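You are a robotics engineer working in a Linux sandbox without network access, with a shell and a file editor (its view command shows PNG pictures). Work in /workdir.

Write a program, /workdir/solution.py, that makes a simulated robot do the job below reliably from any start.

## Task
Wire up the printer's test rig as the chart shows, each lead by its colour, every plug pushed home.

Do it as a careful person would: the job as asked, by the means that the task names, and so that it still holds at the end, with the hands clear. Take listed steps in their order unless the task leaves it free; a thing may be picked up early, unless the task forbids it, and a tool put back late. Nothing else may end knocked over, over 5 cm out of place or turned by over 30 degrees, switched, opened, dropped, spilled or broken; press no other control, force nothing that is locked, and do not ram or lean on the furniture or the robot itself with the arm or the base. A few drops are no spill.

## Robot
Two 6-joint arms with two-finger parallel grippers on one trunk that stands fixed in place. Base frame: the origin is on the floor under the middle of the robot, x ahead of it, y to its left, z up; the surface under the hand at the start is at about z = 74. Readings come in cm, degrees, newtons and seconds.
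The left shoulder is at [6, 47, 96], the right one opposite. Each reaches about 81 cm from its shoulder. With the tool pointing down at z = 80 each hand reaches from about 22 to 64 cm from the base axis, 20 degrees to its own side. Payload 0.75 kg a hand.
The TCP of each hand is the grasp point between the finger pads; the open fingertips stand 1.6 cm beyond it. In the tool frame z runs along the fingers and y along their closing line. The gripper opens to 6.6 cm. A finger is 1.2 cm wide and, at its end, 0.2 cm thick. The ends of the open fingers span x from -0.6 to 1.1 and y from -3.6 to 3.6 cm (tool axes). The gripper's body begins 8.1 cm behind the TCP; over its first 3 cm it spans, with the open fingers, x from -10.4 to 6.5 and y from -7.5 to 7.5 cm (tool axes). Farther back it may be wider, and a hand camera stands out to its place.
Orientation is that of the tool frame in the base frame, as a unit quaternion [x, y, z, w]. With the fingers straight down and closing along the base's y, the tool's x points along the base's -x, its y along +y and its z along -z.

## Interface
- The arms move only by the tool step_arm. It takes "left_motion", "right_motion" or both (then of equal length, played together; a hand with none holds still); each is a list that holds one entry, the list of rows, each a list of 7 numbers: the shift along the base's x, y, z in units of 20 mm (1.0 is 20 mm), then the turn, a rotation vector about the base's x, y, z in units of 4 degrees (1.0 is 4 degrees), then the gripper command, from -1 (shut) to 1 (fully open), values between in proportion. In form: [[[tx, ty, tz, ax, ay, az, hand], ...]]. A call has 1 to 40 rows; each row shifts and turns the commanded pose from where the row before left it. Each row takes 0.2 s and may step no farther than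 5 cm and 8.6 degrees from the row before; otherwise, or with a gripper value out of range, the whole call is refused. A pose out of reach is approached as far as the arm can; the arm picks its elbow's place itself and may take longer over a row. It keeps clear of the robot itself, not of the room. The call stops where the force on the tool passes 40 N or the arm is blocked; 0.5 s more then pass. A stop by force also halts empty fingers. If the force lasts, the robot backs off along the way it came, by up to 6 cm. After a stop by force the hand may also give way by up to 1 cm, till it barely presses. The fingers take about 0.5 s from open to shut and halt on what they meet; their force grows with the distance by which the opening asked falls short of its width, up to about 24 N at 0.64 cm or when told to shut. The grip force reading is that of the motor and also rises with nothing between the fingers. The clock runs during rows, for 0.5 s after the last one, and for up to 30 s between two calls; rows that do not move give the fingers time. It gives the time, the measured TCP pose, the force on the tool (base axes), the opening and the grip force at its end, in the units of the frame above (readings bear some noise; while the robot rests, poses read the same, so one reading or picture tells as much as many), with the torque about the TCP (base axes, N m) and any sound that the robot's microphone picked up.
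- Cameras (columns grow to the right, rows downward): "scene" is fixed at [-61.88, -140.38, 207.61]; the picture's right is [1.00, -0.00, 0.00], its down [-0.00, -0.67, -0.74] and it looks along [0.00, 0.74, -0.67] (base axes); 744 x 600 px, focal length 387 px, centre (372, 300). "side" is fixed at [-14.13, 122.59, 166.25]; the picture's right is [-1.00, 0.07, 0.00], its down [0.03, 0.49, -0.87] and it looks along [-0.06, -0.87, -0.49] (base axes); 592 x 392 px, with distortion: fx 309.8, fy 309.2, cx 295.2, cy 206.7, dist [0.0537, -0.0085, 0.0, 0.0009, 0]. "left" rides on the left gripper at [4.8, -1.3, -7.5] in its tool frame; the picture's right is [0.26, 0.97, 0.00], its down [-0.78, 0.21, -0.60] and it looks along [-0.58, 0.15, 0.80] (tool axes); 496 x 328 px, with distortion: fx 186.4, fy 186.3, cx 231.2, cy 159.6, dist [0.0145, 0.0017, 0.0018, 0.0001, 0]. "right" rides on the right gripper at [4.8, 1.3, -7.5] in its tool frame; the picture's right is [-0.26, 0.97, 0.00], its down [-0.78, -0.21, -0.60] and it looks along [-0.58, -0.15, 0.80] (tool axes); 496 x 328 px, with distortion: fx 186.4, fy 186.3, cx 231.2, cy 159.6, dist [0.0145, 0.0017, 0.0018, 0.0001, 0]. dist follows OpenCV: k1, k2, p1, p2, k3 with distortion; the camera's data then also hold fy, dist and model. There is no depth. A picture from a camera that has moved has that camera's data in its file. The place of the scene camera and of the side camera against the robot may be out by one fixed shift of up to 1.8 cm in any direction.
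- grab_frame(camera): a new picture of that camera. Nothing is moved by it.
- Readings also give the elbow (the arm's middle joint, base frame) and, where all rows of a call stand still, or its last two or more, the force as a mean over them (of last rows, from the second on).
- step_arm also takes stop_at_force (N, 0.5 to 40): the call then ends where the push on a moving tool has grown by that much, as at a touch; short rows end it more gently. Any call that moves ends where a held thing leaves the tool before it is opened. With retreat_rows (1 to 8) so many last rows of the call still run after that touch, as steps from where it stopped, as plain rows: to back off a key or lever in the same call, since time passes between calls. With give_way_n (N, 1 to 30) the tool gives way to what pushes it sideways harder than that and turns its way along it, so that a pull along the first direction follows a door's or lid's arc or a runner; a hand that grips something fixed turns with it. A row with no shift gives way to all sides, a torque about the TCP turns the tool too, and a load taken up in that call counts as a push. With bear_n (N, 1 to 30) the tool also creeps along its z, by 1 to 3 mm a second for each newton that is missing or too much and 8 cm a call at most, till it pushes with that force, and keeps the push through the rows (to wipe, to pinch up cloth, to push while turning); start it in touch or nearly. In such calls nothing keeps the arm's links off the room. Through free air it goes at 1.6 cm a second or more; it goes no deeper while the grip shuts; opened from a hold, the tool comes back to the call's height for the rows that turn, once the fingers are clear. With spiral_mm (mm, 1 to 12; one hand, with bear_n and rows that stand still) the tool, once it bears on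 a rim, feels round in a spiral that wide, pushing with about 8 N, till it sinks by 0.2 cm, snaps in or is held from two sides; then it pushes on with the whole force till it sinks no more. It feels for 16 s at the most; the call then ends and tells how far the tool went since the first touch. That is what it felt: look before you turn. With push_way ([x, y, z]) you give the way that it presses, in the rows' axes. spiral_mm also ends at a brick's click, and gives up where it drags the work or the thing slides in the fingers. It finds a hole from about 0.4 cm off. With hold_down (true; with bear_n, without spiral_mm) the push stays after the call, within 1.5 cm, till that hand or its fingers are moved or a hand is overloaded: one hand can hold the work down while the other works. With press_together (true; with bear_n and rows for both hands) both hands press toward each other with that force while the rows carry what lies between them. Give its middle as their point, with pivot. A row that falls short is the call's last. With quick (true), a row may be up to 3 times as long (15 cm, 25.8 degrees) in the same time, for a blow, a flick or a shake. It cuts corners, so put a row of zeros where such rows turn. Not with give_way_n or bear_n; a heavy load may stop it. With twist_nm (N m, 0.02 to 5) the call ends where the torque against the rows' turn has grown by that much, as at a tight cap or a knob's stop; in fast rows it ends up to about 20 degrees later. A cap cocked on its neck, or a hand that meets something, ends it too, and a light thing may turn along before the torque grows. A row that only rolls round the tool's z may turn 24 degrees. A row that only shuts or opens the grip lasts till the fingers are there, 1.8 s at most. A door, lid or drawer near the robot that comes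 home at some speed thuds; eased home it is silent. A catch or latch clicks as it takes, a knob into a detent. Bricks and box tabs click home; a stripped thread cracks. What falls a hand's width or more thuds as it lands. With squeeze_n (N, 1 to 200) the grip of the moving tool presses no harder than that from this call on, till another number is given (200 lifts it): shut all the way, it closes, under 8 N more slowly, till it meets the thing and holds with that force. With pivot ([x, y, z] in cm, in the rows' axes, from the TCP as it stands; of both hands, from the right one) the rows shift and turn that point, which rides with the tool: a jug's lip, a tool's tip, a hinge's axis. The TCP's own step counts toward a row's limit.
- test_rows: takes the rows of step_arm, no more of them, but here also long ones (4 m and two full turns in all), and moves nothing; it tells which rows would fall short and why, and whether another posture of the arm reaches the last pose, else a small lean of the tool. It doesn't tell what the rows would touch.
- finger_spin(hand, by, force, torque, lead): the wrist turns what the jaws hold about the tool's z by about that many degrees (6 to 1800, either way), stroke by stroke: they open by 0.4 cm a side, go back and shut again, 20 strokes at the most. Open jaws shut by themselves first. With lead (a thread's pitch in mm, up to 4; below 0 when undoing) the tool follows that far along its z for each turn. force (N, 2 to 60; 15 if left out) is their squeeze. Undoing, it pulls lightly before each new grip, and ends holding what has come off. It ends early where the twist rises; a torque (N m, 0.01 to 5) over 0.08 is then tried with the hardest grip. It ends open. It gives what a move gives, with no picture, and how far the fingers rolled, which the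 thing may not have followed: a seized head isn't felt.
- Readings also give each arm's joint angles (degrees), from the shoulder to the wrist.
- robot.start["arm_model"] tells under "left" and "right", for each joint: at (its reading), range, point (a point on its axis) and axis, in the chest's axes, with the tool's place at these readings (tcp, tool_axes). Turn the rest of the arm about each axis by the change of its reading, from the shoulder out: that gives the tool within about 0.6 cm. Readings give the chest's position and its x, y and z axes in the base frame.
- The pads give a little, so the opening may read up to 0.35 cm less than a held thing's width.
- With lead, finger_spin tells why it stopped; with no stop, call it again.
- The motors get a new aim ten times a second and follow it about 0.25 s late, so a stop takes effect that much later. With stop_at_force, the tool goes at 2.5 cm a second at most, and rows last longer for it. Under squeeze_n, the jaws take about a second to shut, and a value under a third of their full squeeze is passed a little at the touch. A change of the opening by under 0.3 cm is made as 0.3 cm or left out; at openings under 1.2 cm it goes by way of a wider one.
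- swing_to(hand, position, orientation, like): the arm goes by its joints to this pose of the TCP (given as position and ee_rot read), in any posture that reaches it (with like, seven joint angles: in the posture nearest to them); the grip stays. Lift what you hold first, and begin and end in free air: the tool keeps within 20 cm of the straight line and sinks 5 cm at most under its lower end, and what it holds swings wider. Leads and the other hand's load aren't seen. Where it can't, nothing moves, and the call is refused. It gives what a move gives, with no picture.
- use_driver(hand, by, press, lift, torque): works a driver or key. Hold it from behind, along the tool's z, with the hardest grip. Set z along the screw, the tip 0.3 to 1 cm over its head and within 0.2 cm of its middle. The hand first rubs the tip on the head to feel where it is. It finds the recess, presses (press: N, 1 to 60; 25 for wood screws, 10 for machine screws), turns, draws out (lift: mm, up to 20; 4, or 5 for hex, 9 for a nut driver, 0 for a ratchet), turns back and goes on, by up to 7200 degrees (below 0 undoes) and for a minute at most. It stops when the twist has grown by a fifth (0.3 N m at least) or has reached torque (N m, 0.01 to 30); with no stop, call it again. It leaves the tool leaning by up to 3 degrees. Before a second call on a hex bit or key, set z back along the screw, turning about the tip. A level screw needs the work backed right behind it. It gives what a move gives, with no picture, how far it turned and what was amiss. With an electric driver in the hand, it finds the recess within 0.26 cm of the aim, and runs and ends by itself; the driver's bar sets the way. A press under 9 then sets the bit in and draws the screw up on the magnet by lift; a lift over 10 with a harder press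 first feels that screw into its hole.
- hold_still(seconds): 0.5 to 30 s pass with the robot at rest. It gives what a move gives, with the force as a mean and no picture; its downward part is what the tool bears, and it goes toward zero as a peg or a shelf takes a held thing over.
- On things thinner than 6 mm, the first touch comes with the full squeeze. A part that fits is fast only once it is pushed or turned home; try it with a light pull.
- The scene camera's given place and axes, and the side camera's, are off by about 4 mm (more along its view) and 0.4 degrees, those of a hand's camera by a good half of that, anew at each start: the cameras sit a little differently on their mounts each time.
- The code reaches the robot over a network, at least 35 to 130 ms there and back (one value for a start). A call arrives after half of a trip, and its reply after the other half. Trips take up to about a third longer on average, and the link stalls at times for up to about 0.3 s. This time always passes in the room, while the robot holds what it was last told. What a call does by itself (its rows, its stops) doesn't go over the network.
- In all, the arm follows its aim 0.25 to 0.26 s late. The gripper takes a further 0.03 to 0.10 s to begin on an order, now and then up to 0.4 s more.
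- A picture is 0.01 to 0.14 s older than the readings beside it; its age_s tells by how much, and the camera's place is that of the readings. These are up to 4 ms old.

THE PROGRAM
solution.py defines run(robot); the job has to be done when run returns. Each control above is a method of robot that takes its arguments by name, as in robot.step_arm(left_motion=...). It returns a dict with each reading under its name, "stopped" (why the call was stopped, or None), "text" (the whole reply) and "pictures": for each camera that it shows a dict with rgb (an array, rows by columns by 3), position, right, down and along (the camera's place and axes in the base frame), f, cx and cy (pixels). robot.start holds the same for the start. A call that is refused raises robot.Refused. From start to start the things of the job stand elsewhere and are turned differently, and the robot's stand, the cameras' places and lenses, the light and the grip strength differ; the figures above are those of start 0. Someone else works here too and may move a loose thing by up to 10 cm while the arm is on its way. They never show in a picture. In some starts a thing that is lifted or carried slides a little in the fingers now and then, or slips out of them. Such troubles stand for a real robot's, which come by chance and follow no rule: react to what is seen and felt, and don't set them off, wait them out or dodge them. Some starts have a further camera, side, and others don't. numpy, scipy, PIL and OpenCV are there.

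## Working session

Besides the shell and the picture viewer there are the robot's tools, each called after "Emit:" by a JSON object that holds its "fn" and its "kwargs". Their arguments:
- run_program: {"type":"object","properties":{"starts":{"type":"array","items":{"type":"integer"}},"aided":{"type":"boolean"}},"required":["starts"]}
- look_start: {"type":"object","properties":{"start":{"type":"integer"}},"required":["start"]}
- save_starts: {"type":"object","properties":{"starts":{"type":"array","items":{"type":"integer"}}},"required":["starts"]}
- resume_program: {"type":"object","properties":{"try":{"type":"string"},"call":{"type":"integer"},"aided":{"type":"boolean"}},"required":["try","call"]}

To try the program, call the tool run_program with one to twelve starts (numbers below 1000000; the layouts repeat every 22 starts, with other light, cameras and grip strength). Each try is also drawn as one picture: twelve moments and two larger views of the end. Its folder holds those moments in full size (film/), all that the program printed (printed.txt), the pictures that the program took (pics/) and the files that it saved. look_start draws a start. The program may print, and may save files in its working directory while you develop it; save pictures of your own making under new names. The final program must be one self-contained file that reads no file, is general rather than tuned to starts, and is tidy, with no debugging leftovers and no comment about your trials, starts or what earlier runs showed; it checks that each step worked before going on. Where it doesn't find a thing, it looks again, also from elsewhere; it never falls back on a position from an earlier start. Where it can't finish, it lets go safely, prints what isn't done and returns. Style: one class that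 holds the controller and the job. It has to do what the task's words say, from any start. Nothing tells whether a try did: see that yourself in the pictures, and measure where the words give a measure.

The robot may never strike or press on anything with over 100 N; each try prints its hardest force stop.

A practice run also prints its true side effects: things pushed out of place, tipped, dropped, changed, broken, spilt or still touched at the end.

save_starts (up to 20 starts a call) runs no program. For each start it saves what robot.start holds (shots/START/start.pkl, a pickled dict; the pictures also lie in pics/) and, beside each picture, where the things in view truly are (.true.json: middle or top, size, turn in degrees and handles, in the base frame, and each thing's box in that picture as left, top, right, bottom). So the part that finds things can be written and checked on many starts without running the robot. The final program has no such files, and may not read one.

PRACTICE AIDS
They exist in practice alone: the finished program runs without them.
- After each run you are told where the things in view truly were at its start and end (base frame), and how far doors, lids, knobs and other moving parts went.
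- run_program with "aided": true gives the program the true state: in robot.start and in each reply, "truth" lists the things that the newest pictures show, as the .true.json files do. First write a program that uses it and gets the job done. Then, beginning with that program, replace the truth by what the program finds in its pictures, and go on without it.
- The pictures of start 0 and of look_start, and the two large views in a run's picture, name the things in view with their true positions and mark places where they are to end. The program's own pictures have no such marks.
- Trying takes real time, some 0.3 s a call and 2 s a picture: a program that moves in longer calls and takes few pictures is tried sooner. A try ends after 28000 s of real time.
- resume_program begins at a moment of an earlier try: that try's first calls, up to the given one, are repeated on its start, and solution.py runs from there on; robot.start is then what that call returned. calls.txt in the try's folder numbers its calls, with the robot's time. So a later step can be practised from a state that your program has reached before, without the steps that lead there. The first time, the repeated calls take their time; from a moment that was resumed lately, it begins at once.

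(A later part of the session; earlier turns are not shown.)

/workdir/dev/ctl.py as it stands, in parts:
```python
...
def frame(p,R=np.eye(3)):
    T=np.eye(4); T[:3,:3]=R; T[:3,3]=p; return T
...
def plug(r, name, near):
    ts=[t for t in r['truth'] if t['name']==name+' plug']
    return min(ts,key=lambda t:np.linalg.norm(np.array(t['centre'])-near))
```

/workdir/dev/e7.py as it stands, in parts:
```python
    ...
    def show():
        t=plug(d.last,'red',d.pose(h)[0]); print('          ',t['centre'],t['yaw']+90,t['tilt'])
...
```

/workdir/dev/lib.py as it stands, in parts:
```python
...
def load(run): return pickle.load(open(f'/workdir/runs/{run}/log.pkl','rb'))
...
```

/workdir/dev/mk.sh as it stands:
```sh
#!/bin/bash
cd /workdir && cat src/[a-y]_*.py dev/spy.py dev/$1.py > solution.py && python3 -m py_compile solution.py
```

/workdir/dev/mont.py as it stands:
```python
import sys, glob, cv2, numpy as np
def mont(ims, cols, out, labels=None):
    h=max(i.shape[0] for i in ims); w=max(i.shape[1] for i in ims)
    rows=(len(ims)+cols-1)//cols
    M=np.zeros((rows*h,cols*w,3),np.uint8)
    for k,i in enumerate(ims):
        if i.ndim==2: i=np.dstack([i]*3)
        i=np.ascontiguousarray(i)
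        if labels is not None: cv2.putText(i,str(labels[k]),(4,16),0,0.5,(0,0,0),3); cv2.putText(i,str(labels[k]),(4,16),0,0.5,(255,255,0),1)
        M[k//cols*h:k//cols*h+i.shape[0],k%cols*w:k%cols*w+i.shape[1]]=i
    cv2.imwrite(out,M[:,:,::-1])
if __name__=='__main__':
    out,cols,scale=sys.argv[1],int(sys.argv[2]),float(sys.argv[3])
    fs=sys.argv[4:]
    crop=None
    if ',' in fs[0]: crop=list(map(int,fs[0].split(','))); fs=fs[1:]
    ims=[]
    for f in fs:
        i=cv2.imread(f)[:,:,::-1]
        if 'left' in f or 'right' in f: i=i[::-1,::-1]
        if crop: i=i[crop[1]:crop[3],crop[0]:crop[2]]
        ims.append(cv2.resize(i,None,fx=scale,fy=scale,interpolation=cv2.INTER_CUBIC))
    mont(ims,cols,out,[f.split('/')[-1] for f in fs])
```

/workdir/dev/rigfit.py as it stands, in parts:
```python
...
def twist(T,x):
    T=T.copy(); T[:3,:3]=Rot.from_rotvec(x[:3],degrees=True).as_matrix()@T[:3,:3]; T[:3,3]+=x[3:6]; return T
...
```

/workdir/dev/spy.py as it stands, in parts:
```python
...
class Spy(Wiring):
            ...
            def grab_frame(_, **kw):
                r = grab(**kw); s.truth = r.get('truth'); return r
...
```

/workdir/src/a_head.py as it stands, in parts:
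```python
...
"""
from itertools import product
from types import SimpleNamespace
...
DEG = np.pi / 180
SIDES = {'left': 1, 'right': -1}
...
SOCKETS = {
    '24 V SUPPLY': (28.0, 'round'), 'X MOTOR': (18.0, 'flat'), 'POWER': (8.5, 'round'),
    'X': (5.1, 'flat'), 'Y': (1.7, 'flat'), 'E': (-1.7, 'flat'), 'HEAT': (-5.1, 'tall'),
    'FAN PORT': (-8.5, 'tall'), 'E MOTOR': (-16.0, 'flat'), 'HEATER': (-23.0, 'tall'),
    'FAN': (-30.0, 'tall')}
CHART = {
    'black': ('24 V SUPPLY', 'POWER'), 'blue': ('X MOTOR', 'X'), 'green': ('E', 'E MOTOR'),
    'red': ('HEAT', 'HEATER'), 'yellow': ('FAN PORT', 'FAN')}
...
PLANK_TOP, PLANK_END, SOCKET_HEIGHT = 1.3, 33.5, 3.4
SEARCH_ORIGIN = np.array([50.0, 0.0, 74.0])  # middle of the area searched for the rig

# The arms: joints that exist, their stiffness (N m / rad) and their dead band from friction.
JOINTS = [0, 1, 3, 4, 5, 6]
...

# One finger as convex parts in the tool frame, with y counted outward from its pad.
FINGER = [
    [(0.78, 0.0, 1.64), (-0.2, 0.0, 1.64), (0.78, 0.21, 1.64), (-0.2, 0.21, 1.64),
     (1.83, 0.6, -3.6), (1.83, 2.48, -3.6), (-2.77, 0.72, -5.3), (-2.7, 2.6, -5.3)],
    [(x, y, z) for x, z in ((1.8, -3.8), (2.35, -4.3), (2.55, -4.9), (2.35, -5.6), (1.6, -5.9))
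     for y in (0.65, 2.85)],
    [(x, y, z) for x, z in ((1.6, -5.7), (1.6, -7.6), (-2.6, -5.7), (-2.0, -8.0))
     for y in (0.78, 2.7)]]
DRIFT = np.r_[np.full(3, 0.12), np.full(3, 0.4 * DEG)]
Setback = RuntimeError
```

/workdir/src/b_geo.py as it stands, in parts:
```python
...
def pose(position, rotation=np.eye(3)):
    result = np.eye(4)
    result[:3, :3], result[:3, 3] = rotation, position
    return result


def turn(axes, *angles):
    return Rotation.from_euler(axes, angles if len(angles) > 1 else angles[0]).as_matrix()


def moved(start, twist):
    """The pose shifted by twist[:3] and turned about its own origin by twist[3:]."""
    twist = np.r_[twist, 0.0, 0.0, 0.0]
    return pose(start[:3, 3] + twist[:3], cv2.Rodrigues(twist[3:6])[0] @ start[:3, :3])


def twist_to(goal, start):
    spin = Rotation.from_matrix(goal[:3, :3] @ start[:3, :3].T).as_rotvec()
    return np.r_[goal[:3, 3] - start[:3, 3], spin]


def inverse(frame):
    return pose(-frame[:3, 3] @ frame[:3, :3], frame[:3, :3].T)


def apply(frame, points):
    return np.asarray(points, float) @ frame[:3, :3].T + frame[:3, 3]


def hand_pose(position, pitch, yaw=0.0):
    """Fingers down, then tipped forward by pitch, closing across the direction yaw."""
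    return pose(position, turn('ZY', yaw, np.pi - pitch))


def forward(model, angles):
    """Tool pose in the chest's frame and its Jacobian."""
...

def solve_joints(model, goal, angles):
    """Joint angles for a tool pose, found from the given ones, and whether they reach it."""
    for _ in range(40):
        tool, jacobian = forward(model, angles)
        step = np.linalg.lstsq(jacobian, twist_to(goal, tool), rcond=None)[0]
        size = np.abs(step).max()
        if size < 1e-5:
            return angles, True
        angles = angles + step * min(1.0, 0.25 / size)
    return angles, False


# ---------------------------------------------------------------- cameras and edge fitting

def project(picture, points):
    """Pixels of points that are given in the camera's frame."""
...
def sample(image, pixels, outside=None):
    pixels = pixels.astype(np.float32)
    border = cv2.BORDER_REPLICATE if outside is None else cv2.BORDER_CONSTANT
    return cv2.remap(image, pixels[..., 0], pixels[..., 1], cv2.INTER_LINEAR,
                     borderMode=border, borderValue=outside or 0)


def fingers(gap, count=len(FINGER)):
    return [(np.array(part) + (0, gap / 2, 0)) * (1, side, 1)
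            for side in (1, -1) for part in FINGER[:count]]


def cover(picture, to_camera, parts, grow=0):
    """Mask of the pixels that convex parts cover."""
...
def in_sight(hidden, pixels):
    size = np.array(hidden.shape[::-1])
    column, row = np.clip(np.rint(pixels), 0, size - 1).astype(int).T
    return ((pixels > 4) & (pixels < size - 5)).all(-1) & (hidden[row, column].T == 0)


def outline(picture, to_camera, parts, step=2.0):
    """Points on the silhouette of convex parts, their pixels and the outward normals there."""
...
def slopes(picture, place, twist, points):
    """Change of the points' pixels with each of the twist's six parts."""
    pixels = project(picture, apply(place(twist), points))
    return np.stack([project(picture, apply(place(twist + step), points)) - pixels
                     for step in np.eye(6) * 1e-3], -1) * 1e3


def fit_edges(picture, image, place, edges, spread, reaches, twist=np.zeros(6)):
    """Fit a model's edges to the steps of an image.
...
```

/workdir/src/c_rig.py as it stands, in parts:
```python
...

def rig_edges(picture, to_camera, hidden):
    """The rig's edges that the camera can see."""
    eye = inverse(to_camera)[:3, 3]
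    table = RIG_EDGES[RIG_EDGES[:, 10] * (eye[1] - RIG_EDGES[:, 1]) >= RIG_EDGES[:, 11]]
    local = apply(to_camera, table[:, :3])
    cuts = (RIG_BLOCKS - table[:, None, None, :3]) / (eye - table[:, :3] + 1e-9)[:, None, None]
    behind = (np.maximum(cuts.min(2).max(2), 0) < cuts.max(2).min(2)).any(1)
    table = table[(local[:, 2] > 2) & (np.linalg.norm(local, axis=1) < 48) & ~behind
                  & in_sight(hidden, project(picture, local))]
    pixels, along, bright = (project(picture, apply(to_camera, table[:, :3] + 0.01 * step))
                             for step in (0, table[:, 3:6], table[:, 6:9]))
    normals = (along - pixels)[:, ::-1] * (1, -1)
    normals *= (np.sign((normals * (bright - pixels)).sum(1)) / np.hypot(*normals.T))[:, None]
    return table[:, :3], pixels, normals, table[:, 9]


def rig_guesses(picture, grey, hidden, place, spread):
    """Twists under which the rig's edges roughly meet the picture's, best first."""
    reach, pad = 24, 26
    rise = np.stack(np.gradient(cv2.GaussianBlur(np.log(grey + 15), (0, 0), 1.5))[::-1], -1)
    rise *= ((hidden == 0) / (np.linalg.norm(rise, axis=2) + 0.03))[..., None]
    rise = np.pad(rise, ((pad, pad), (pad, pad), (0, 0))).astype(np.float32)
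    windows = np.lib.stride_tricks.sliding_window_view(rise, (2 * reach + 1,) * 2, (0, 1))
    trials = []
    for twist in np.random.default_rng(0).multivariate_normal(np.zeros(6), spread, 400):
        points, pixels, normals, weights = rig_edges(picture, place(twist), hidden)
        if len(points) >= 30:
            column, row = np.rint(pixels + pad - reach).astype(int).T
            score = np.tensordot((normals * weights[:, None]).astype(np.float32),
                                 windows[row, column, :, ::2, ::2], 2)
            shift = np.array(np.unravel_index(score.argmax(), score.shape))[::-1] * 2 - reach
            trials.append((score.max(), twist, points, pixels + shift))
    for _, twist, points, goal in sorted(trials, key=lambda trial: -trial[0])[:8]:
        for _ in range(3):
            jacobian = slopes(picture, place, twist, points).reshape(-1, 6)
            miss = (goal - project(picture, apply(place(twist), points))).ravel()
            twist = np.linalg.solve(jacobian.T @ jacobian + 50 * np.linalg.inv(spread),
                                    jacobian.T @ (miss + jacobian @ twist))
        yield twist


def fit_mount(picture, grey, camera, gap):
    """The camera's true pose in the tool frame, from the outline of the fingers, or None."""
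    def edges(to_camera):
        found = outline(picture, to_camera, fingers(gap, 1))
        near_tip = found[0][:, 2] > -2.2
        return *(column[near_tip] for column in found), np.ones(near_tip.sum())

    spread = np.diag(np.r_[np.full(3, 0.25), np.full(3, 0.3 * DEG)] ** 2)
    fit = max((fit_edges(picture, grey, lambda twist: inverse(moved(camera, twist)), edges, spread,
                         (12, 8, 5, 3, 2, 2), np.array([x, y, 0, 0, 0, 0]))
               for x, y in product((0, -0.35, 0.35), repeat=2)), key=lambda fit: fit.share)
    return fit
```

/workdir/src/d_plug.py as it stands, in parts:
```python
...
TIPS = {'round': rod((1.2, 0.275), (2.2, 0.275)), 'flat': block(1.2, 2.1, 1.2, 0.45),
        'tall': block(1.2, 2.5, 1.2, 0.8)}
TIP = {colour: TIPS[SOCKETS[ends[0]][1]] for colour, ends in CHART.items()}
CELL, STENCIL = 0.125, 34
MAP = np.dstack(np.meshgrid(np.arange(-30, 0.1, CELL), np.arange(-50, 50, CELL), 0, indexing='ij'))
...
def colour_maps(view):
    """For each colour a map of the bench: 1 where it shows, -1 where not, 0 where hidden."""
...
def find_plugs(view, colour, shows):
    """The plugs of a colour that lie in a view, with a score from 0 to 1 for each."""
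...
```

```bash
cd /workdir; python3 - <<'E'
s=open('src/a_head.py').read()
a=s.index("# The arms:"); b=s.index("# One finger")
s=s[:a]+'''# The arms: the joints that exist, their stiffness (N m / rad), their dead band from friction,
# how far they sag for each cm of lever, and how far their readings may be out.
JOINTS = [0, 1, 3, 4, 5, 6]
STIFFNESS = np.array([58.0, 300.0, 260.0, 52.0, 118.0, 20.0])
DEAD_BAND = np.array([0.2, 0.72, 0.5, 0.15, 0.15, 0.2]) * DEG
SAG = np.array([0.0, 2.45, 0.9, 1.1, 2.7, 0.0]) * DEG / 100
JOINT_ERROR = np.array([0.6, 0.4, 0.4, 1.8, 1.3, 2.4]) * DEG
SHOULDER_ERROR = np.r_[0.5, 0.3, 0.2, np.full(3, 0.25 * DEG)]
TOOL_ERROR = np.r_[0.1, 0.1, 0.2, np.full(3, 0.25 * DEG)]
DRIFT = np.r_[np.full(3, 0.06), np.full(3, 0.2 * DEG)]

'''+s[b:]
s=s.replace("DRIFT = np.r_[np.full(3, 0.12), np.full(3, 0.4 * DEG)]\nSetback = RuntimeError\n","")
open('src/a_head.py','w').write(s)
s=open('src/c_rig.py').read()
a=s.index("def fit_mount")
s=s[:a]+'''def fit_mount(view, camera):
    """The twist from a camera's given pose in the tool frame to the one that the fingers show."""
    def edges(to_camera):
        found = outline(view.picture, to_camera, fingers(OPEN, 1))
        near_tip = found[0][:, 2] > -2.2
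        return *(column[near_tip] for column in found), np.ones(near_tip.sum())

    spread = np.r_[np.full(3, 0.25), np.full(3, 0.3 * DEG)]
    fits = [fit_edges(view.picture, view.grey, lambda twist: inverse(moved(camera, twist)), edges,
                      np.diag(spread ** 2), (9, 6, 4, 3, 2, 2), np.array([x, y, z, 0, 0, 0]))
            for x, y, z in product((0, -0.3, 0.3), (0, -0.3, 0.3), (-0.2, 0.2))]
    return max(fits, key=lambda fit: fit.share - 0.005 * np.sum((fit.twist / spread) ** 2))
'''
open('src/c_rig.py','w').write(s)
s=open('src/a_head.py').read().replace("# One finger as","OPEN = 6.6  # the gripper's full opening\n\n# One finger as"); open('src/a_head.py','w').write(s)
E
cat > src/e_plan.py <<'E'


# ---------------------------------------------------------------- poses of the job

def heading(frame):
    return np.arctan2(frame[1, 0], frame[0, 0])


def lying(position, yaw=0.0):
    return pose((*position[:2], 0.6), turn('Z', yaw))


def at_socket(socket, depth=None):
    """A plug's pose with its tip that deep in a socket; pushed home if no depth is given."""
    y, shape = SOCKETS[socket]
    return pose((-1.25 if depth is None else depth - TIPS[shape][:, 0].max(), y, SOCKET_HEIGHT))


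def grip_pose(pitch):
    """The tool in a plug's frame, with the fingertips low beside the middle of its body."""
    tool = hand_pose((0, 0, 0), pitch)
    tip = apply(tool, FINGER[0][:2])
    return moved(tool, (-0.1 - tip[:, 0].mean(), 0, -0.48 - tip[:, 2].min()))


def cable_path(first, second):
    """Roughly where a lead's cable runs between its plugs."""
    share = np.linspace(0, 1, 30)[:, None]
    blend = np.hstack([count * share ** k * (1 - share) ** (3 - k)
                       for k, count in enumerate((1, 3, 3, 1))])
    for handle in range(26, 0, -2):
        path = blend @ np.r_[apply(first, [(0, 0, 0), (-handle, 0, 0)]),
                             apply(second, [(-handle, 0, 0), (0, 0, 0)])]
        if np.linalg.norm(np.diff(path, axis=0), axis=1).sum() < LEAD_LENGTH:
            break
    return path


def burial(path, plug):
    """How much a cable along a path would be in the way of gripping a plug."""
    distance = np.linalg.norm(path[:, :2] - plug[:2, 3], axis=1).min()
    return np.exp(-(distance / 2.6) ** 4) * np.interp(plug[0, 3], (-14, -6), (1.0, 2.5))


def clutter(maps, plug, along, across):
    """The share of a patch of bench, given in a plug's frame, that the maps show as taken."""
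    patch = np.dstack(np.meshgrid(np.linspace(*along, 12), np.linspace(*across, 12), 0))
    cells = (apply(plug, patch) - MAP[0, 0])[..., 1::-1] / CELL
    return sum((sample(shows, cells) > 0).mean() for shows in maps)
E
sed -i 's/^CELL, STENCIL/LEAD_LENGTH = 39.0  # from the middle of one plug to the middle of the other\nCELL, STENCIL/' src/d_plug.py
cat > src/f_cls.py <<'E'


class Wiring:
    """Controls both arms and does the job. A step that fails raises RuntimeError."""

    def __init__(self, robot):
        self.robot, self.reading = robot, robot.start
        self.chest = pose(robot.start['chest position'], np.transpose(robot.start['chest axes']))
        self.arms = {}
        for index, hand in enumerate(SIDES):
            picture = robot.start['pictures'][hand]
            axes = np.transpose([picture[key] for key in ('right', 'down', 'along')])
            camera = pose(picture['position'], Rotation.from_matrix(axes).as_matrix())
            arm = self.arms[hand] = SimpleNamespace(
                model=robot.start['arm_model'][hand], gap=OPEN, held=None,
                camera=inverse(self.read_pose(hand)) @ camera, bias=np.zeros(6),
                slack=np.zeros(6), errors=4 + 24 * index + np.arange(24))
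            arm.rest = self.joints(hand)
            sag = SAG * forward(arm.model, arm.rest)[1][2]
            arm.aim = self.chest @ forward(arm.model, arm.rest + sag)[0]
        self.forget_rig()
        self.seated, self.plugs, self.maps, self.failures = set(), [], {}, Counter()

    # ------------------------------------------------------------ where the hands are

    def forget_rig(self):
        """Reset the Kalman filter over the rig's place and the errors of both arms."""
        arm = np.r_[JOINT_ERROR, SHOULDER_ERROR, TOOL_ERROR, DRIFT]
        self.spread = np.diag(np.r_[4.0, 8.0, 0.4, 1.5 * DEG, arm, arm] ** 2)
        self.error = np.zeros(len(self.spread))

    def read_pose(self, hand):
        rotation = Rotation.from_quat(self.reading[hand + '_ee_rot']).as_matrix()
        return pose(self.reading[hand + '_position'], rotation)

    def joints(self, hand):
        angles = np.radians(self.reading[hand + '_joint angles'])[JOINTS]
        goal = inverse(self.chest) @ self.read_pose(hand)
        return solve_joints(partial(forward, self.arms[hand].model), goal, angles)[0]

    def estimate(self, hand, angles):
        """The tool's true pose in the rig frame, and how joints and filter state move it."""
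        tool, jacobian = forward(self.arms[hand].model, angles)
        tool = moved(self.chest @ tool, -SEARCH_ORIGIN)
        carried = np.eye(6)
        carried[:3, 3:] = np.cross(np.eye(3), tool[:3, 3]).T
        effect = np.zeros((6, len(self.error)))
        effect[:, :4] = carried[:, [0, 1, 2, 5]]
        effect[:, self.arms[hand].errors] = np.c_[
            jacobian, carried, np.kron(np.eye(2), tool[:3, :3]), np.eye(6)]
        return moved(tool, effect @ self.error), jacobian, effect

    def tool(self, hand):
        return self.estimate(hand, self.joints(hand))[0]

    def reaches(self, hand, *goals):
        """Whether the hand gets to all these poses well within the limits of its joints."""
        for goal in goals:
            angles, solved = solve_joints(partial(self.estimate, hand), goal, self.arms[hand].rest)
            _, shoulder, elbow, forearm, wrist, roll = angles / DEG
            if not (solved and shoulder < 62 and 12 < elbow < 165 and abs(roll) < 168
                    and 10 < wrist * np.cos(forearm * DEG) and 0 < wrist < 115):
                return False
        return True

    # ------------------------------------------------------------ moving

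    def rows_to(self, hand, goal, speed=3.0):
        """Rows that take the commanded pose to a goal in the base frame."""
        arm = self.arms[hand]
        twist, arm.aim = twist_to(goal, arm.aim), goal
        count = 1 + int(max(np.linalg.norm(twist[:3]) / speed,
                            np.linalg.norm(twist[3:]) / (8 * DEG)))
        step = np.r_[twist[:3] / 2, twist[3:] / (4 * DEG)] / count
        return [[*step.tolist(), 2 * arm.gap / OPEN - 1]] * count

    def play(self, motions):
        """Run each hand's rows; the hand with fewer rows waits for the other."""
        length = max(map(len, motions.values()))
        motions = {hand: rows + [[0.0] * 6 + rows[-1][6:]] * (length - len(rows))
                   for hand, rows in motions.items()}
        for first in range(0, length, 40):
            self.reading = self.robot.step_arm(**{
                hand + '_motion': [rows[first:first + 40]] for hand, rows in motions.items()})
            if 'commanded pose is now' in self.reading['text']:
                for hand in motions:
                    self.arms[hand].aim = self.read_pose(hand)
                break

    def move(self, paths, speed=3.0, force=None):
        """Take each hand through its poses, allowing for the sag and friction of its joints.

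        With force, the joints are also wound up so that the fingertips push just that way.
        """
        motions, plans = {}, {}
        for hand, path in paths.items():
            arm, rows = self.arms[hand], []
            angles, slack = self.joints(hand), arm.slack
            for goal in path:
                before = angles, slack
                angles, solved = solve_joints(partial(self.estimate, hand), goal, angles)
                if not solved:
                    raise RuntimeError(f'a pose is out of the {hand} hand\'s reach')
                jacobian = forward(arm.model, angles)[1]
                slack = np.clip(slack + 6 * (angles - before[0]), -DEAD_BAND, DEAD_BAND)
                command = angles + slack + SAG * jacobian[2] + arm.bias
                if force is not None:
                    wrench = np.r_[force, np.cross(goal[:3, 2] * 1.4, force)] / 100
                    command += jacobian.T @ wrench / STIFFNESS
                rows += self.rows_to(hand, self.chest @ forward(arm.model, command)[0], speed)
            motions[hand], plans[hand] = rows, (self.read_pose(hand), *before, angles + slack)
        self.play(motions)
        for hand, (start, angles, slack, wanted) in plans.items():
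            arm, now = self.arms[hand], self.joints(hand)
            arm.slack = np.clip(slack + 6 * (now - angles), -DEAD_BAND, DEAD_BAND)
            if force is None and not self.reading['stopped']:
                arm.bias = np.clip(arm.bias + 0.7 * (wanted - now - arm.slack), -DEG, DEG)
            travel = np.linalg.norm(twist_to(self.read_pose(hand), start) * (1, 1, 1, 15, 15, 15))
            keep, drift = np.exp(-travel / 12), arm.errors[-6:]
            self.error[drift] *= keep
            self.spread[drift] *= keep
            self.spread[:, drift] *= keep
            self.spread[drift, drift] += (1 - keep ** 2) * DRIFT ** 2
        if self.reading['stopped'] and force is None:
            raise RuntimeError(f'a move was stopped ({self.reading["stopped"]})')

    def settle(self, hand, goal, tolerance, tries=3):
        """Move slowly to a pose, and again while the hand rests farther off than the tolerance."""
        for _ in range(tries):
            self.move({hand: [goal]}, 1.0)
            if (np.abs(twist_to(goal, self.tool(hand))[:3]) < tolerance).all():
                break

    def set_gap(self, hand, gap):
        """Open or shut the fingers, and return the opening that they come to."""
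        self.arms[hand].gap = gap
        self.play({hand: self.rows_to(hand, self.arms[hand].aim) * 2})
        return self.reading[hand + '_finger_gap']

    # ------------------------------------------------------------ looking

    def snap(self, hand):
        picture = self.robot.grab_frame(camera=hand)['pictures'][hand]
        rgb = cv2.GaussianBlur(picture['rgb'].astype(np.float32), (0, 0), 0.7)
        gap = self.reading[hand + '_finger_gap']
        hidden = cover(picture, inverse(self.arms[hand].camera), fingers(gap), 4)
        return SimpleNamespace(picture=picture, rgb=rgb, grey=rgb.mean(2), gap=gap, hidden=hidden)

    def look(self, hand, search=False):
        """Take a hand picture, and correct the hand's pose by the rig's edges in it."""
        view, camera = self.snap(hand), self.arms[hand].camera
        tool, _, effect = self.estimate(hand, self.joints(hand))
        spread = effect @ self.spread @ effect.T + np.diag((DRIFT / 4) ** 2)

        def place(twist):
            return inverse(moved(tool, twist) @ camera)

        guesses = rig_guesses(view, place, spread) if search else [np.zeros(6)]
        fit = max((fit_edges(view.picture, view.grey, place, partial(rig_edges, view), spread,
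                             (6, 5, 4, 3, 2, 2), guess) for guess in guesses),
                  key=lambda fit: fit.share ** 2 * fit.count)
        view.fixed = fit.share > 0.88 and fit.count > 90 if search else (
            fit.share > 0.6 and fit.count > 20)
        if view.fixed:
            gain = self.spread @ effect.T @ np.linalg.inv(spread)
            self.error += gain @ fit.twist
            self.spread -= gain @ (spread - fit.spread) @ gain.T
            tool = moved(tool, fit.twist)
        view.fit, view.tool, view.to_camera = fit, tool, inverse(tool @ camera)
        return view

    def calibrate_cameras(self):
        """Find how each camera sits on its hand, from the open fingers against the bench."""
        twists = {hand: [] for hand in SIDES}
        for y in (14, 19, 24, 29, 22, 16):
            self.move({hand: [hand_pose((-16, y * side, 15), -10 * DEG)]
                       for hand, side in SIDES.items()})
            for hand, arm in self.arms.items():
                fit = fit_mount(self.snap(hand), arm.camera)
                if fit.share > 0.75:
                    twists[hand].append(fit.twist)
            if min(map(len, twists.values())) >= 3:
                break
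        for hand, arm in self.arms.items():
            if twists[hand]:
                arm.camera = moved(arm.camera, np.median(twists[hand], 0))

    def find_rig(self):
        """Search until both hands have seen the rig and have confirmed it from nearer by."""
        for x, y, z in ((-14, 0, 20), (-16, 7, 22), (-16, -7, 22), (-10, 3, 17), (-20, 0, 26)):
            self.forget_rig()
            self.move({hand: [hand_pose((x, y + 15 * side, z), 22 * DEG)]
                       for hand, side in SIDES.items()})
            lost = [hand for hand in SIDES if not self.look(hand, search=True).fixed]
            if len(lost) == 2 or not all(self.look(hand, search=True).fixed for hand in lost):
                continue
            self.move({hand: [self.station(hand, -11, 19, 12, 15)] for hand in SIDES})
            if all(self.look(hand).fit.share > 0.8 for hand in SIDES):
                return
        self.forget_rig()
        raise RuntimeError('the rig is nowhere to be seen')

    def station(self, hand, x, y, z, pitch_degrees):
        """A pose on the hand's own side, with y counted from between the rig and the robot."""
        return hand_pose((x, y * SIDES[hand] + self.error[1] / 2, z), pitch_degrees * DEG)
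E
python3 - <<'E'
s=open('/workdir/src/b_geo.py').read()
a=s.index("def solve_joints"); b=s.index("# ---------------------------------------------------------------- cameras")
s=s[:a]+'''def solve_joints(kinematics, goal, angles):
    """Joint angles for a tool pose, found from the given ones, and whether they reach it."""
    for _ in range(25):
        tool, jacobian = kinematics(angles)[:2]
        step = np.linalg.lstsq(jacobian, twist_to(goal, tool), rcond=None)[0]
        size = np.abs(step).max()
        if size < 1e-3:
            return angles + step, True
        angles = angles + step * min(1.0, 0.3 / size)
    return angles, False


'''+s[b:]
open('/workdir/src/b_geo.py','w').write(s)
s=open('/workdir/src/c_rig.py').read()
s=s.replace("def rig_edges(picture, to_camera, hidden):\n    \"\"\"The rig's edges that the camera can see.\"\"\"\n    eye = inverse(to_camera)[:3, 3]","def rig_edges(view, to_camera):\n    \"\"\"The rig's edges that the camera can see.\"\"\"\n    picture, eye = view.picture, inverse(to_camera)[:3, 3]").replace("in_sight(hidden, project(picture, local))","in_sight(view.hidden, project(picture, local))")
s=s.replace("def rig_guesses(picture, grey, hidden, place, spread):","def rig_guesses(view, place, spread):").replace("np.log(grey + 15)","np.log(view.grey + 15)").replace("((hidden == 0) /","((view.hidden == 0) /").replace("rig_edges(picture, place(twist), hidden)","rig_edges(view, place(twist))").replace("slopes(picture, place, twist, points).reshape","slopes(view.picture, place, twist, points).reshape").replace("(goal - project(picture, apply","(goal - project(view.picture, apply")
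s=s.replace("    for _, twist, points, goal in sorted","    yield np.zeros(6)\n    for _, twist, points, goal in sorted").replace(", best first.",".")
open('/workdir/src/c_rig.py','w').write(s)
s=open('/workdir/src/a_head.py').read().replace("from itertools import","from collections import Counter\nfrom functools import partial\nfrom itertools import"); open('/workdir/src/a_head.py','w').write(s)
E
cd dev; cat > t_find.py <<'E'
from lib import *
exec(open('../src/f_cls.py').read())
import os
CAL=pickle.load(open('cal.pkl','rb'))
for d in sorted(glob.glob('/workdir/runs/01[01]*')):
    r=os.path.basename(d); L=load(r); st=pickle.load(open(d+'/start.pkl','rb')); st['pictures']={h:L[0]['pic'] for h in SIDES}
    rb=SimpleNamespace(start=st); w=Wiring(rb); out=[]; t0=time.time()
    for k in (1,0,*range(2,len(L))):
        l=L[k]; h=l['cam']; w.arms[h].camera=CAL[r,k][0]; w.reading=l['read']; rb.grab_frame=lambda camera:{'pictures':{h:l['pic']}}
        v=w.look(h,k<2); out.append(f"{v.fit.share:.2f}/{v.fit.count}"[1:] if k<4 else f"{v.fit.share*100:.0f}")
    print(r,*out,SEARCH_ORIGIN-w.error[:3],round(time.time()-t0,1))
E
python3 t_find.py
```

```text
010_start1 .97/198 .95/300 .95/71 .96/147 100 83 100 96 96 96 96 100 0 88 98 98 96 89 94 92 99 96 [47.87 -8.25 73.81] 2.1
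010_start10 .98/203 .99/164 .99/105 .00/112 100 88 100 99 99 94 98 100 94 98 99 100 99 96 97 96 [53.08 -3.05 74.09] 2.0
010_start11 .98/190 .99/233 .97/140 .99/137 96 92 96 99 92 97 96 100 94 86 100 95 95 94 96 99 89 94 [53.37  7.03 74.12] 2.1
010_start13 .99/192 .98/239 .97/153 .97/140 96 90 100 99 98 96 100 99 94 100 100 100 100 99 95 89 95 100 [53.19  2.   73.75] 2.2
010_start19 .98/176 .97/205 .98/122 .99/107 96 95 99 99 97 97 98 100 95 96 97 96 100 97 94 96 95 [52.98  2.43 73.91] 2.1
010_start7 .98/206 .99/218 .97/195 .97/123 96 0 97 100 96 96 99 98 100 100 99 98 98 99 91 98 [52.98 11.52 73.77] 2.0
011_start12 .96/226 .95/266 .99/98 .99/130 100 95 100 99 96 95 98 98 85 99 94 99 95 95 97 96 78 [48.27 -3.3  74.  ] 2.2
011_start14 .94/223 .98/184 .94/170 .98/112 98 0 96 98 94 94 97 100 88 96 93 92 100 92 97 100 [52.99 12.16 73.83] 1.9
011_start17 .99/190 .96/241 .98/143 .00/121 97 98 100 99 96 97 97 93 98 97 98 94 100 98 94 [53.03  1.43 73.98] 1.9
011_start18 .97/220 .95/203 .97/101 .96/125 97 92 100 97 97 95 98 88 93 98 97 [53.12  2.18 73.92] 1.9
011_start2 .96/278 .98/254 .97/147 .98/132 95 100 95 97 98 95 97 100 87 100 97 89 98 93 100 100 99 93 [48.44  7.33 74.05] 2.2
011_start4 .95/208 .98/231 .95/142 .95/122 98 100 97 94 97 96 95 96 91 98 80 91 81 80 86 [53.27  6.54 73.87] 2.2
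011_start6 .98/164 .97/218 .97/122 .99/120 97 93 100 98 97 97 99 94 86 99 99 99 97 99 97 95 100 [53.45  1.65 73.81] 2.3
011_start8 .97/182 .96/190 .96/135 .97/86 97 93 100 99 98 98 96 96 88 95 93 98 91 95 91 88 96 [53.17  2.15 74.04] 2.2
```

```bash
cd /workdir; cat > src/g_job.py <<'E'

    # ------------------------------------------------------------ taking stock

    def survey(self, wide=False):
        """Look over the bench: where the loose plugs and cables lie, and which sockets are full."""
        views = []
        for x, ys in ((-17, (6, 18.5, 31)), (-24, (40, 25, 10)), (-12, (12, 25, 38)))[:1 + 2 * wide]:
            for pair in zip(ys, ys[::-1]):
                self.move({hand: [self.station(hand, x, y, 15, 5)] for hand, y in zip(SIDES, pair)})
                views += [self.look(hand) for hand in SIDES]
        found, nearest = [], np.full(MAP.shape[:2], np.inf)
        self.maps = {colour: np.zeros(MAP.shape[:2], np.float32) for colour in CHART}
        for view in views:
            maps = colour_maps(view)
            aside = np.abs(MAP[..., 1] - inverse(view.to_camera)[1, 3])
            better = (aside < nearest) & (np.abs(maps['blue']) + np.abs(maps['red']) >= 1)
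            nearest[better] = aside[better]
            for colour, shows in maps.items():
                self.maps[colour][better] = shows[better]
                if self.free_sockets(colour):
                    found += find_plugs(view, colour, shows)
        self.plugs = []
        for plug in sorted(found, key=lambda plug: -plug.score):
            same = [other.pose for other in self.plugs if other.colour == plug.colour]
            if plug.score > 0.58 and len(same) < len(self.free_sockets(plug.colour)) and all(
                    np.linalg.norm(other[:3, 3] - plug.pose[:3, 3]) > 1.5 for other in same):
                self.plugs.append(plug)

    def free_sockets(self, colour):
        return [socket for socket in CHART[colour] if socket not in self.seated]

    # ------------------------------------------------------------ planning

    def plan(self, plug):
        """The plug's socket, the run of its cable once it is in, and what speaks against it."""
        others = [other for other in self.plugs if other is not plug]
        partner = next((other.pose for other in others if other.colour == plug.colour), None)
        left, right = CHART[plug.colour]
        cost = 1.0 * self.failures[plug.colour] + 6 * self.hindrance(plug)
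        if partner is None:
            socket = min(self.free_sockets(plug.colour),
                         key=lambda socket: abs(SOCKETS[socket][0] - plug.pose[1, 3]))
            partner = at_socket(left if socket == right else right)
            cost += 3.0 if len(self.free_sockets(plug.colour)) == 2 else -0.7
        else:
            side = np.sign((plug.pose - partner)[:3, 3] @ (plug.pose + partner)[:3, 1])
            socket = left if side > 0 else right
            cost += np.interp((SOCKETS[socket][0] - partner[1, 3]) * side, (0, 2.5, 5), (8, 3, 0))
        path = cable_path(at_socket(socket), partner)
        buried = [(burial(path, other.pose), other) for other in others
                  if other.colour != plug.colour]
        return SimpleNamespace(plug=plug, socket=socket, partner=partner, path=path, buried=buried,
                               cost=cost + sum(depth for depth, _ in buried))

    def hindrance(self, plug):
        """How much lies on a plug or where the fingers must go; 0 if it is free."""
        foreign = [shows for colour, shows in self.maps.items() if colour != plug.colour]
        beside = sum(clutter([self.maps[plug.colour]], plug.pose, (-0.8, 0.6), across)
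                     for across in ((1.3, 1.6), (-1.6, -1.3)))
        return 3 * clutter(foreign, plug.pose, (-1.3, 1.6), (-1.2, 1.2)) + 0.2 * beside

    def grip_for(self, start, *goals):
        """A hand and a pitch with which a plug can be taken from one pose to the others."""
        middle = np.mean([frame[1, 3] for frame in (start, *goals)]) - self.error[1]
        for hand in sorted(SIDES, key=lambda hand: -SIDES[hand] * middle):
            for pitch in np.radians((25, 20, 30, 15, 35, 40, 10)):
                tools = [frame @ grip_pose(pitch) for frame in (*goals, start)]
                if self.reaches(hand, *tools, moved(tools[-1], (-1, 0, 6))):
                    return hand, pitch
        return None

    def grip_into(self, start, socket):
        return self.grip_for(start, at_socket(socket), moved(at_socket(socket, -3), (0, 0, 2)))

    # ------------------------------------------------------------ handling plugs

    def pick_up(self, hand, plug, pitch):
        """Grip a plug after two close looks at it, and return the width held."""
        arm, other = self.arms[hand], 'left' if hand == 'right' else 'right'
        grip = grip_pose(pitch)
        above = lying(plug.pose[:3, 3], heading(plug.pose)) @ moved(grip, (-0.3, 0, 5.5))
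        arm.gap = 3.6
        self.move({other: [self.station(other, -17, 33, 15, 5)],
                   hand: [moved(above, (0, 0, 2)), above]})
        view = self.look(hand)
        near = [seen for seen in find_plugs(view, plug.colour, colour_maps(view)[plug.colour])
                if np.linalg.norm((seen.pose - plug.pose)[:3, 3]) < 1.2
                and seen.pose[:3, 0] @ plug.pose[:3, 0] > 0.8]
        if not near:
            raise RuntimeError(f'the {plug.colour} plug is not where it was seen')
        fit = fit_plug(view, plug.colour, max(near, key=lambda seen: seen.score).pose, RESTING)
        arm.gap = 3.0
        self.move({hand: [moved(upright(fit.pose) @ grip, (0, 0, 2.2))]}, 1.5)
        fit = fit_plug(self.look(hand), plug.colour, fit.pose, fit.spread + np.diag(DRIFT ** 2))
        if fit.share < 0.5:
            raise RuntimeError(f'the {plug.colour} plug has moved')
        arm.gap = 2.4
        self.settle(hand, moved(upright(fit.pose) @ grip, (0, 0, 1.4)), (0.2, 0.15, 0.3))
        self.settle(hand, upright(fit.pose) @ grip, (0.2, 0.2, 0.12), 2)
        arm.held = gripped(inverse(self.tool(hand)) @ fit.pose)
        return self.set_gap(hand, 0.0)

    def carry(self, hand, goal):
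        """Draw the held plug back, lift it over the other leads and lower it to a pose."""
        to_tool = inverse(self.arms[hand].held)
        start = self.tool(hand) @ self.arms[hand].held @ pose((-1.0, 0, 0))
        path = [moved(start, (0, 0, 0.5))] + [
            moved(frame, (0, 0, CARRY_HEIGHT - frame[2, 3])) for frame in (start, goal)] + [goal]
        self.move({hand: [frame @ to_tool for frame in path]}, 2.0)

    def check_held(self, hand, colour):
        """Measure anew how the plug sits in the fingers, in which it may have slid."""
        arm, view = self.arms[hand], self.look(hand)
        parts = fingers(view.gap)
        if colour != 'black':  # only the finger on the camera's side hides a bright plug
            parts = [part for part in parts if part[0, 1] * arm.camera[1, 3] > 0]
        view.hidden = cover(view.picture, inverse(arm.camera), parts, 2)
        guess = view.tool @ arm.held
        fit = fit_plug(view, colour, guess, HELD, (6, 5, 4, 3, 2, 2))
        if fit.share < 0.5:
            raise RuntimeError(f'the {colour} plug does not sit right in the fingers')
        arm.held = inverse(view.tool) @ fit.pose

    def plug_in(self, hand, colour, socket):
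        """Line the held plug up, feel its tip into the socket and push until it clicks."""
        arm = self.arms[hand]

        def goal(depth, offset=(0, 0)):
            return moved(at_socket(socket, depth), (0, *offset)) @ inverse(arm.held)

        def depth():
            return (self.tool(hand) - goal(0))[0, 3]

        self.carry(hand, at_socket(socket, -2.6))
        for offset in ((0, 0), (0, 0), (0, 0.2), (0, -0.2), (0.2, 0), (-0.2, 0)):
            self.move({hand: [goal(-1.7, offset)]}, 1.0)
            self.check_held(hand, colour)
            self.move({hand: [goal(-0.9, offset)]}, 1.0)
            self.settle(hand, goal(-0.35, offset), (0.2, 0.07, 0.07))
            self.move({hand: [goal(0.45, offset)]}, 0.4, (2.0, 0, 0))
            if depth() < 0.15:
                continue
            for newtons in (10, 18, 24, 30):
                self.move({hand: [goal(None, offset)] * 3}, 1.0, (newtons, 0, 0))
                if 'snap' in str(self.reading.get('heard')):
                    self.move({hand: [self.tool(hand)]}, 1.0, (1.0, 0, 0))
                    return
                if depth() < 0.3:
                    break
            self.move({hand: [self.tool(hand)]}, 1.0, (0, 0, 0))
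        raise RuntimeError(f'the {colour} plug does not go into {socket}')

    def lay_down(self, hand, spot):
        self.carry(hand, moved(spot, (0, 0, 0.8)))
        self.move({hand: [moved(spot, (0, 0, 0.1)) @ inverse(self.arms[hand].held)]}, 1.0)
        self.let_go(hand)

    def let_go(self, hand):
        """Open just enough, and draw the fingers up and away."""
        arm = self.arms[hand]
        if arm.gap < 2.4:
            self.set_gap(hand, 2.4)
        arm.held, tool = None, self.tool(hand)
        self.move({hand: [moved(tool, (-1.0, 0, max(10 - tool[2, 3], 0)))]}, 1.5)
        arm.gap = OPEN

    def free_spot(self, job, avoid=()):
        """A clear place to lay a plug, from which it can be plugged in, and the grip to get there."""
        plug, spots = job.plug, []
        side = 1 if job.socket == CHART[plug.colour][0] else -1
        for x, y in product(np.arange(-17, -6, 2.0), plug.pose[1, 3] + np.arange(-18, 19, 1.5)):
            spot = lying((x, y))
            way, span = (np.linalg.norm((spot - end)[:2, 3]) for end in (plug.pose, job.partner))
            cost = (20 * clutter(self.maps.values(), spot, (-2.5, 2.5), (-2, 2)) + 0.08 * way
                    + sum(burial(path, spot) for path in avoid)
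                    + np.interp((y - job.partner[1, 3]) * side, (0, 4), (3, 0)))
            if way > 3 and span < 26 and abs(y) < 35:
                spots.append((cost, spot))
        for _, spot in sorted(spots, key=lambda entry: entry[0]):
            grip = self.grip_into(spot, job.socket) and self.grip_for(plug.pose, spot)
            if grip:
                return spot, grip
        raise RuntimeError(f'there is no place to move the {plug.colour} plug to')

    # ------------------------------------------------------------ the job

    def take_step(self, job):
        """Plug one plug in, or move it to where the other hand can take it."""
        spot, grip = None, self.grip_into(job.plug.pose, job.socket)
        if grip is None:
            spot, grip = self.free_spot(job)
        hand, pitch = grip
        try:
            width = self.pick_up(hand, job.plug, pitch)
            if not 1.33 < width < 1.68:
                raise RuntimeError(f'the fingers did not close on the {job.plug.colour} plug')
            if spot is None:
                try:
                    self.plug_in(hand, job.plug.colour, job.socket)
                except RuntimeError:
                    self.lay_down(hand, job.plug.pose)
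                    raise
                self.seated.add(job.socket)
            else:
                self.lay_down(hand, spot)
        finally:
            self.let_go(hand)

    def run(self):
        self.calibrate_cameras()
        self.find_rig()
        for _ in range(ROUNDS):
            self.survey()
            if not any(map(self.free_sockets, CHART)):
                break
            if not self.plugs:
                self.survey(wide=True)
            if not self.plugs:
                break
            job = min(map(self.plan, self.plugs), key=lambda job: job.cost)
            try:
                self.take_step(job)
            except RuntimeError as trouble:
                self.failures[job.plug.colour] += 1
                print(f'Setback: {trouble}.')
E
python3 - <<'E'
s=open('/workdir/src/d_plug.py').read()
s=s.replace("TINTS = ","""RESTING = np.diag(np.r_[0.4, 0.4, 0.1, 4 * DEG, 4 * DEG, 8 * DEG] ** 2)
HELD = np.diag(np.r_[0.12, 0.06, 0.1, 2 * DEG, 3 * DEG, 2 * DEG] ** 2)
CARRY_HEIGHT, ROUNDS = 5.6, 16
TINTS = """)
open('/workdir/src/d_plug.py','w').write(s)
s=open('/workdir/src/e_plan.py').read()
s=s.replace("def at_socket",'''def upright(plug):
    """The pose without its roll."""
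    return pose(plug[:3, 3], turn('ZY', heading(plug), -np.arcsin(plug[2, 0])))


def gripped(plug):
    """A plug's pose in the tool frame once the closing fingers have squared and centred it."""
    return pose(plug[:3, 3] * (1, 0, 1), turn('Y', np.arctan2(-plug[2, 0], plug[0, 0])))


def at_socket''')
open('/workdir/src/e_plan.py','w').write(s)
E
cat > dev/spy.py <<'E'


import pickle as _pickle, sys as _sys, zlib as _zlib
np.set_printoptions(precision=2, suppress=True, linewidth=200)
_U = np.r_[1, 1, 1, DEG, DEG, DEG]
_fit_plug = fit_plug
def fit_plug(view, colour, guess, *a, **k):
    f = _fit_plug(view, colour, guess, *a, **k); who = _sys._getframe(1).f_code.co_name
    view.rec['plugs'].append((colour, f.pose, f.share, who, guess))
    if who in ('pick_up', 'check_held'): print(f"       {who} {colour} {f.share:.2f} {f.count} tw {f.twist/_U} at {_p(f.pose)}")
    return f
def _p(F): return f"{F[:3,3]} ypr {Rotation.from_matrix(F[:3,:3]).as_euler('ZYX',degrees=True).round(1)}"
class Spy(Wiring):
    def __init__(s, robot):
        s.log = []; s.moves = []; s.calls = 0; s.truth = robot.start.get('truth'); s.job = None
        class R:
            def __getattr__(_, k):
                f = getattr(robot, k)
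                if k in ('start', 'Refused'): return f
                def g(**kw):
                    r = f(**kw); s.calls += 1; s.truth = r.get('truth') or s.truth; return r
                return g
        super().__init__(R())
    def look(s, hand, *a, **k):
        v = super().look(hand, *a, **k); f = v.fit; tag = _sys._getframe(1).f_code.co_name
        v.rec = dict(tag=tag, cam=hand, pic={k: v.picture[k] for k in v.picture.keys()}, tool=v.tool, camera=s.arms[hand].camera.copy(), gap=v.gap, fit=vars(f), truth=s.truth, error=s.error.copy(), plugs=[], held=s.arms[hand].held, call=s.calls, seated=set(s.seated))
        s.log.append(v.rec)
        if tag != 'survey' or not v.fixed: print(f"     [{len(s.log)-1}] {tag} {hand[0]} fit {f.share:.2f} {f.count} {f.twist/_U}")
        return v
    def play(s, motions, **k):
        super().play(motions, **k)
        x = [l for l in s.reading['text'].split('\n') if not l.startswith(('left_', 'right_', 'right j', 'left j', 'chest', 't:', 'stops so'))]
        if x: print('      !!', [l[:130] for l in x])
    def move(s, paths, speed=3.0, force=None):
        try: super().move(paths, speed, force)
        finally:
            who = _sys._getframe(1).f_code.co_name
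            for h, p in paths.items():
                if len(paths) > 1: break
                e = twist_to(s.tool(h), p[-1]) / _U; H = s.arms[h].held; x = ''
                if H is not None and s.job and who in ('plug_in', 'settle'):
                    x = f"tip {apply(s.tool(h) @ H, (TIP[s.job.plug.colour][:,0].max(), 0, 0)) - (0, SOCKETS[s.job.socket][0], SOCKET_HEIGHT)}"
                print(f"         {who} F{force and force[0]} err {e[:3]} {e[3:].round(1)} f {s.reading[h+'_wrist_force']} g {s.reading[h+'_finger_gap']} {x}")
    def set_gap(s, hand, gap):
        g = super().set_gap(hand, gap); print('       gap', gap, g); return g
    def survey(s, *a, **k):
        super().survey(*a, **k)
        print(f"S [{len(s.log)-1}] call {s.calls} t {s.reading['t']:.0f}", ' '.join(f"{p.colour[:3]}({p.pose[0,3]:.0f},{p.pose[1,3]:.0f},{heading(p.pose)/DEG:.0f}|{p.score*100:.0f})" for p in sorted(s.plugs, key=lambda p: -p.pose[1, 3])))
    def take_step(s, job, *a, **k):
        s.job = job; print(f"J {job.plug.colour} {job.plug.pose[:2,3]} -> {job.socket} cost {job.cost:.1f} hind {s.hindrance(job.plug):.2f}"); return super().take_step(job, *a, **k)
    def pick_up(s, hand, plug, pitch, *a, **k):
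        print(f"  pick {hand} pitch {pitch/DEG:.0f}"); return super().pick_up(hand, plug, pitch, *a, **k)
    def lay_down(s, hand, spot, *a, **k):
        print(f"L lay down {_p(spot)}"); return super().lay_down(hand, spot, *a, **k)
    def save(s):
        _pickle.dump(s.log, open('log.pkl', 'wb')); _pickle.dump({k: v for k, v in s.robot.start.items() if k != 'pictures'}, open('start.pkl', 'wb'))
E
cat > dev/e9.py <<'E'
def run(robot):
    w = Spy(robot)
    try: w.run()
    finally:
        w.save(); print('END seated', len(w.seated), 'failures', dict(w.failures), 't', w.reading['t']); print(' ' * 2500)
E
dev/mk.sh e9
```

```text
(no output)
```

Emit:
{"fn": "run_program", "kwargs": {"starts": [5,2], "aided": true}}

```text
start 5: the program ran to its end; ended at 577 s after 540 calls; force stops 0; side effects: none; picture: runs/012_start5/film.png
truly, at the start (base frame, cm): black lead middle [35.3, 9.2, 74.3]; black plug middle [44.2, 17.1, 74.6], turned -61.0 degrees; black plug middle [46.7, 12.7, 74.6], turned -61.0 degrees; blue lead middle [36.0, 36.4, 74.3]; blue plug middle [46.9, 31.6, 74.6], turned -125.0 degrees; blue plug middle [44.0, 27.6, 74.6], turned -126.0 degrees; green lead middle [32.8, -7.8, 74.3]; green plug middle [44.4, -5.1, 74.6], turned -89.0 degrees; green plug middle [44.5, -10.1, 74.6], turned -89.0 degrees; red lead middle [35.8, -20.4, 74.3]; red plug middle [47.7, -22.2, 74.6], turned -111.0 degrees; red plug middle [46.0, -26.9, 74.6], turned -111.0 degrees; yellow lead middle [34.4, 0.2, 74.3]; yellow plug middle [45.2, 5.5, 74.6], turned -76.0 degrees; yellow plug middle [46.4, 0.6, 74.6], turned -76.0 degrees
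truly, at the end (base frame, cm): black lead middle [41.7, 20.2, 75.9]; black plug middle [52.3, 30.0, 77.4], turned -90.0 degrees; black plug middle [52.3, 10.5, 77.4], turned -90.0 degrees; blue lead middle [41.0, 13.7, 75.7]; blue plug middle [52.3, 20.0, 77.4], turned -90.0 degrees; blue plug middle [52.2, 7.1, 77.4], turned -90.0 degrees; green lead middle [41.4, -8.2, 75.8]; green plug middle [52.3, 0.3, 77.4], turned -90.0 degrees; green plug middle [52.3, -14.0, 77.4], turned -90.0 degrees; red lead middle [41.6, -11.1, 75.9]; red plug middle [52.4, -3.1, 77.4], turned -90.0 degrees; red plug middle [52.4, -21.0, 77.4], turned -90.0 degrees; yellow lead middle [42.0, -17.3, 76.0]; yellow plug middle [52.4, -6.5, 77.4], turned -89.0 degrees; yellow plug middle [52.4, -28.0, 77.4], turned -90.0 degrees; thumb nut middle [41.5, 47.0, 74.5], turned -90.0 degrees

start 2: the program ran to its end; ended at 743 s after 676 calls; force stops 0; side effects: none; picture: runs/012_start2/film.png
truly, at the start (base frame, cm): black lead middle [28.9, 22.6, 74.3]; black plug middle [40.8, 23.0, 74.6], turned -100.0 degrees; black plug middle [39.9, 18.1, 74.6], turned -100.0 degrees; blue lead middle [29.9, 32.5, 74.3]; blue plug middle [40.4, 38.0, 74.6], turned -75.0 degrees; blue plug middle [41.8, 33.2, 74.6], turned -75.0 degrees; green lead middle [27.2, -1.8, 74.3]; green plug middle [38.9, -2.3, 74.6], turned -104.0 degrees; green plug middle [37.8, -7.4, 74.6], turned -107.0 degrees; red lead middle [29.9, -11.4, 74.3]; red plug middle [41.4, -15.2, 74.6], turned -120.0 degrees; red plug middle [38.9, -19.5, 74.6], turned -120.0 degrees; yellow lead middle [29.3, 2.3, 74.4]; yellow plug middle [39.5, 8.6, 74.6], turned -71.0 degrees; yellow plug middle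 [41.3, 4.0, 74.6], turned -70.0 degrees; thumb nut middle [36.5, 52.0, 74.5], turned -90.0 degrees
truly, at the end (base frame, cm): black lead middle [36.6, 25.1, 75.6]; black plug middle [47.2, 34.9, 77.3], turned -87.0 degrees; black plug middle [47.2, 15.5, 77.4], turned -92.0 degrees; blue lead middle [36.0, 18.5, 75.9]; blue plug middle [47.2, 25.0, 77.4], turned -90.0 degrees; blue plug middle [47.3, 12.1, 77.4], turned -90.0 degrees; green lead middle [37.8, -0.1, 75.7]; green plug middle [41.8, 9.1, 75.2], turned -139.0 degrees; green plug middle [36.9, 8.8, 74.8], turned -6.0 degrees; red lead middle [37.1, -9.1, 76.8]; red plug middle [47.4, 1.9, 77.4], turned -89.0 degrees; red plug middle [47.5, -16.0, 77.4], turned -90.0 degrees; yellow lead middle [32.0, -16.0, 74.4]; yellow plug middle [44.1, -19.0, 74.6], turned -96.0 degrees; yellow plug middle [35.6, -4.1, 74.6], turned -12.0 degrees; thumb nut middle [36.5, 52.0, 74.5], turned -90.0 degrees
```

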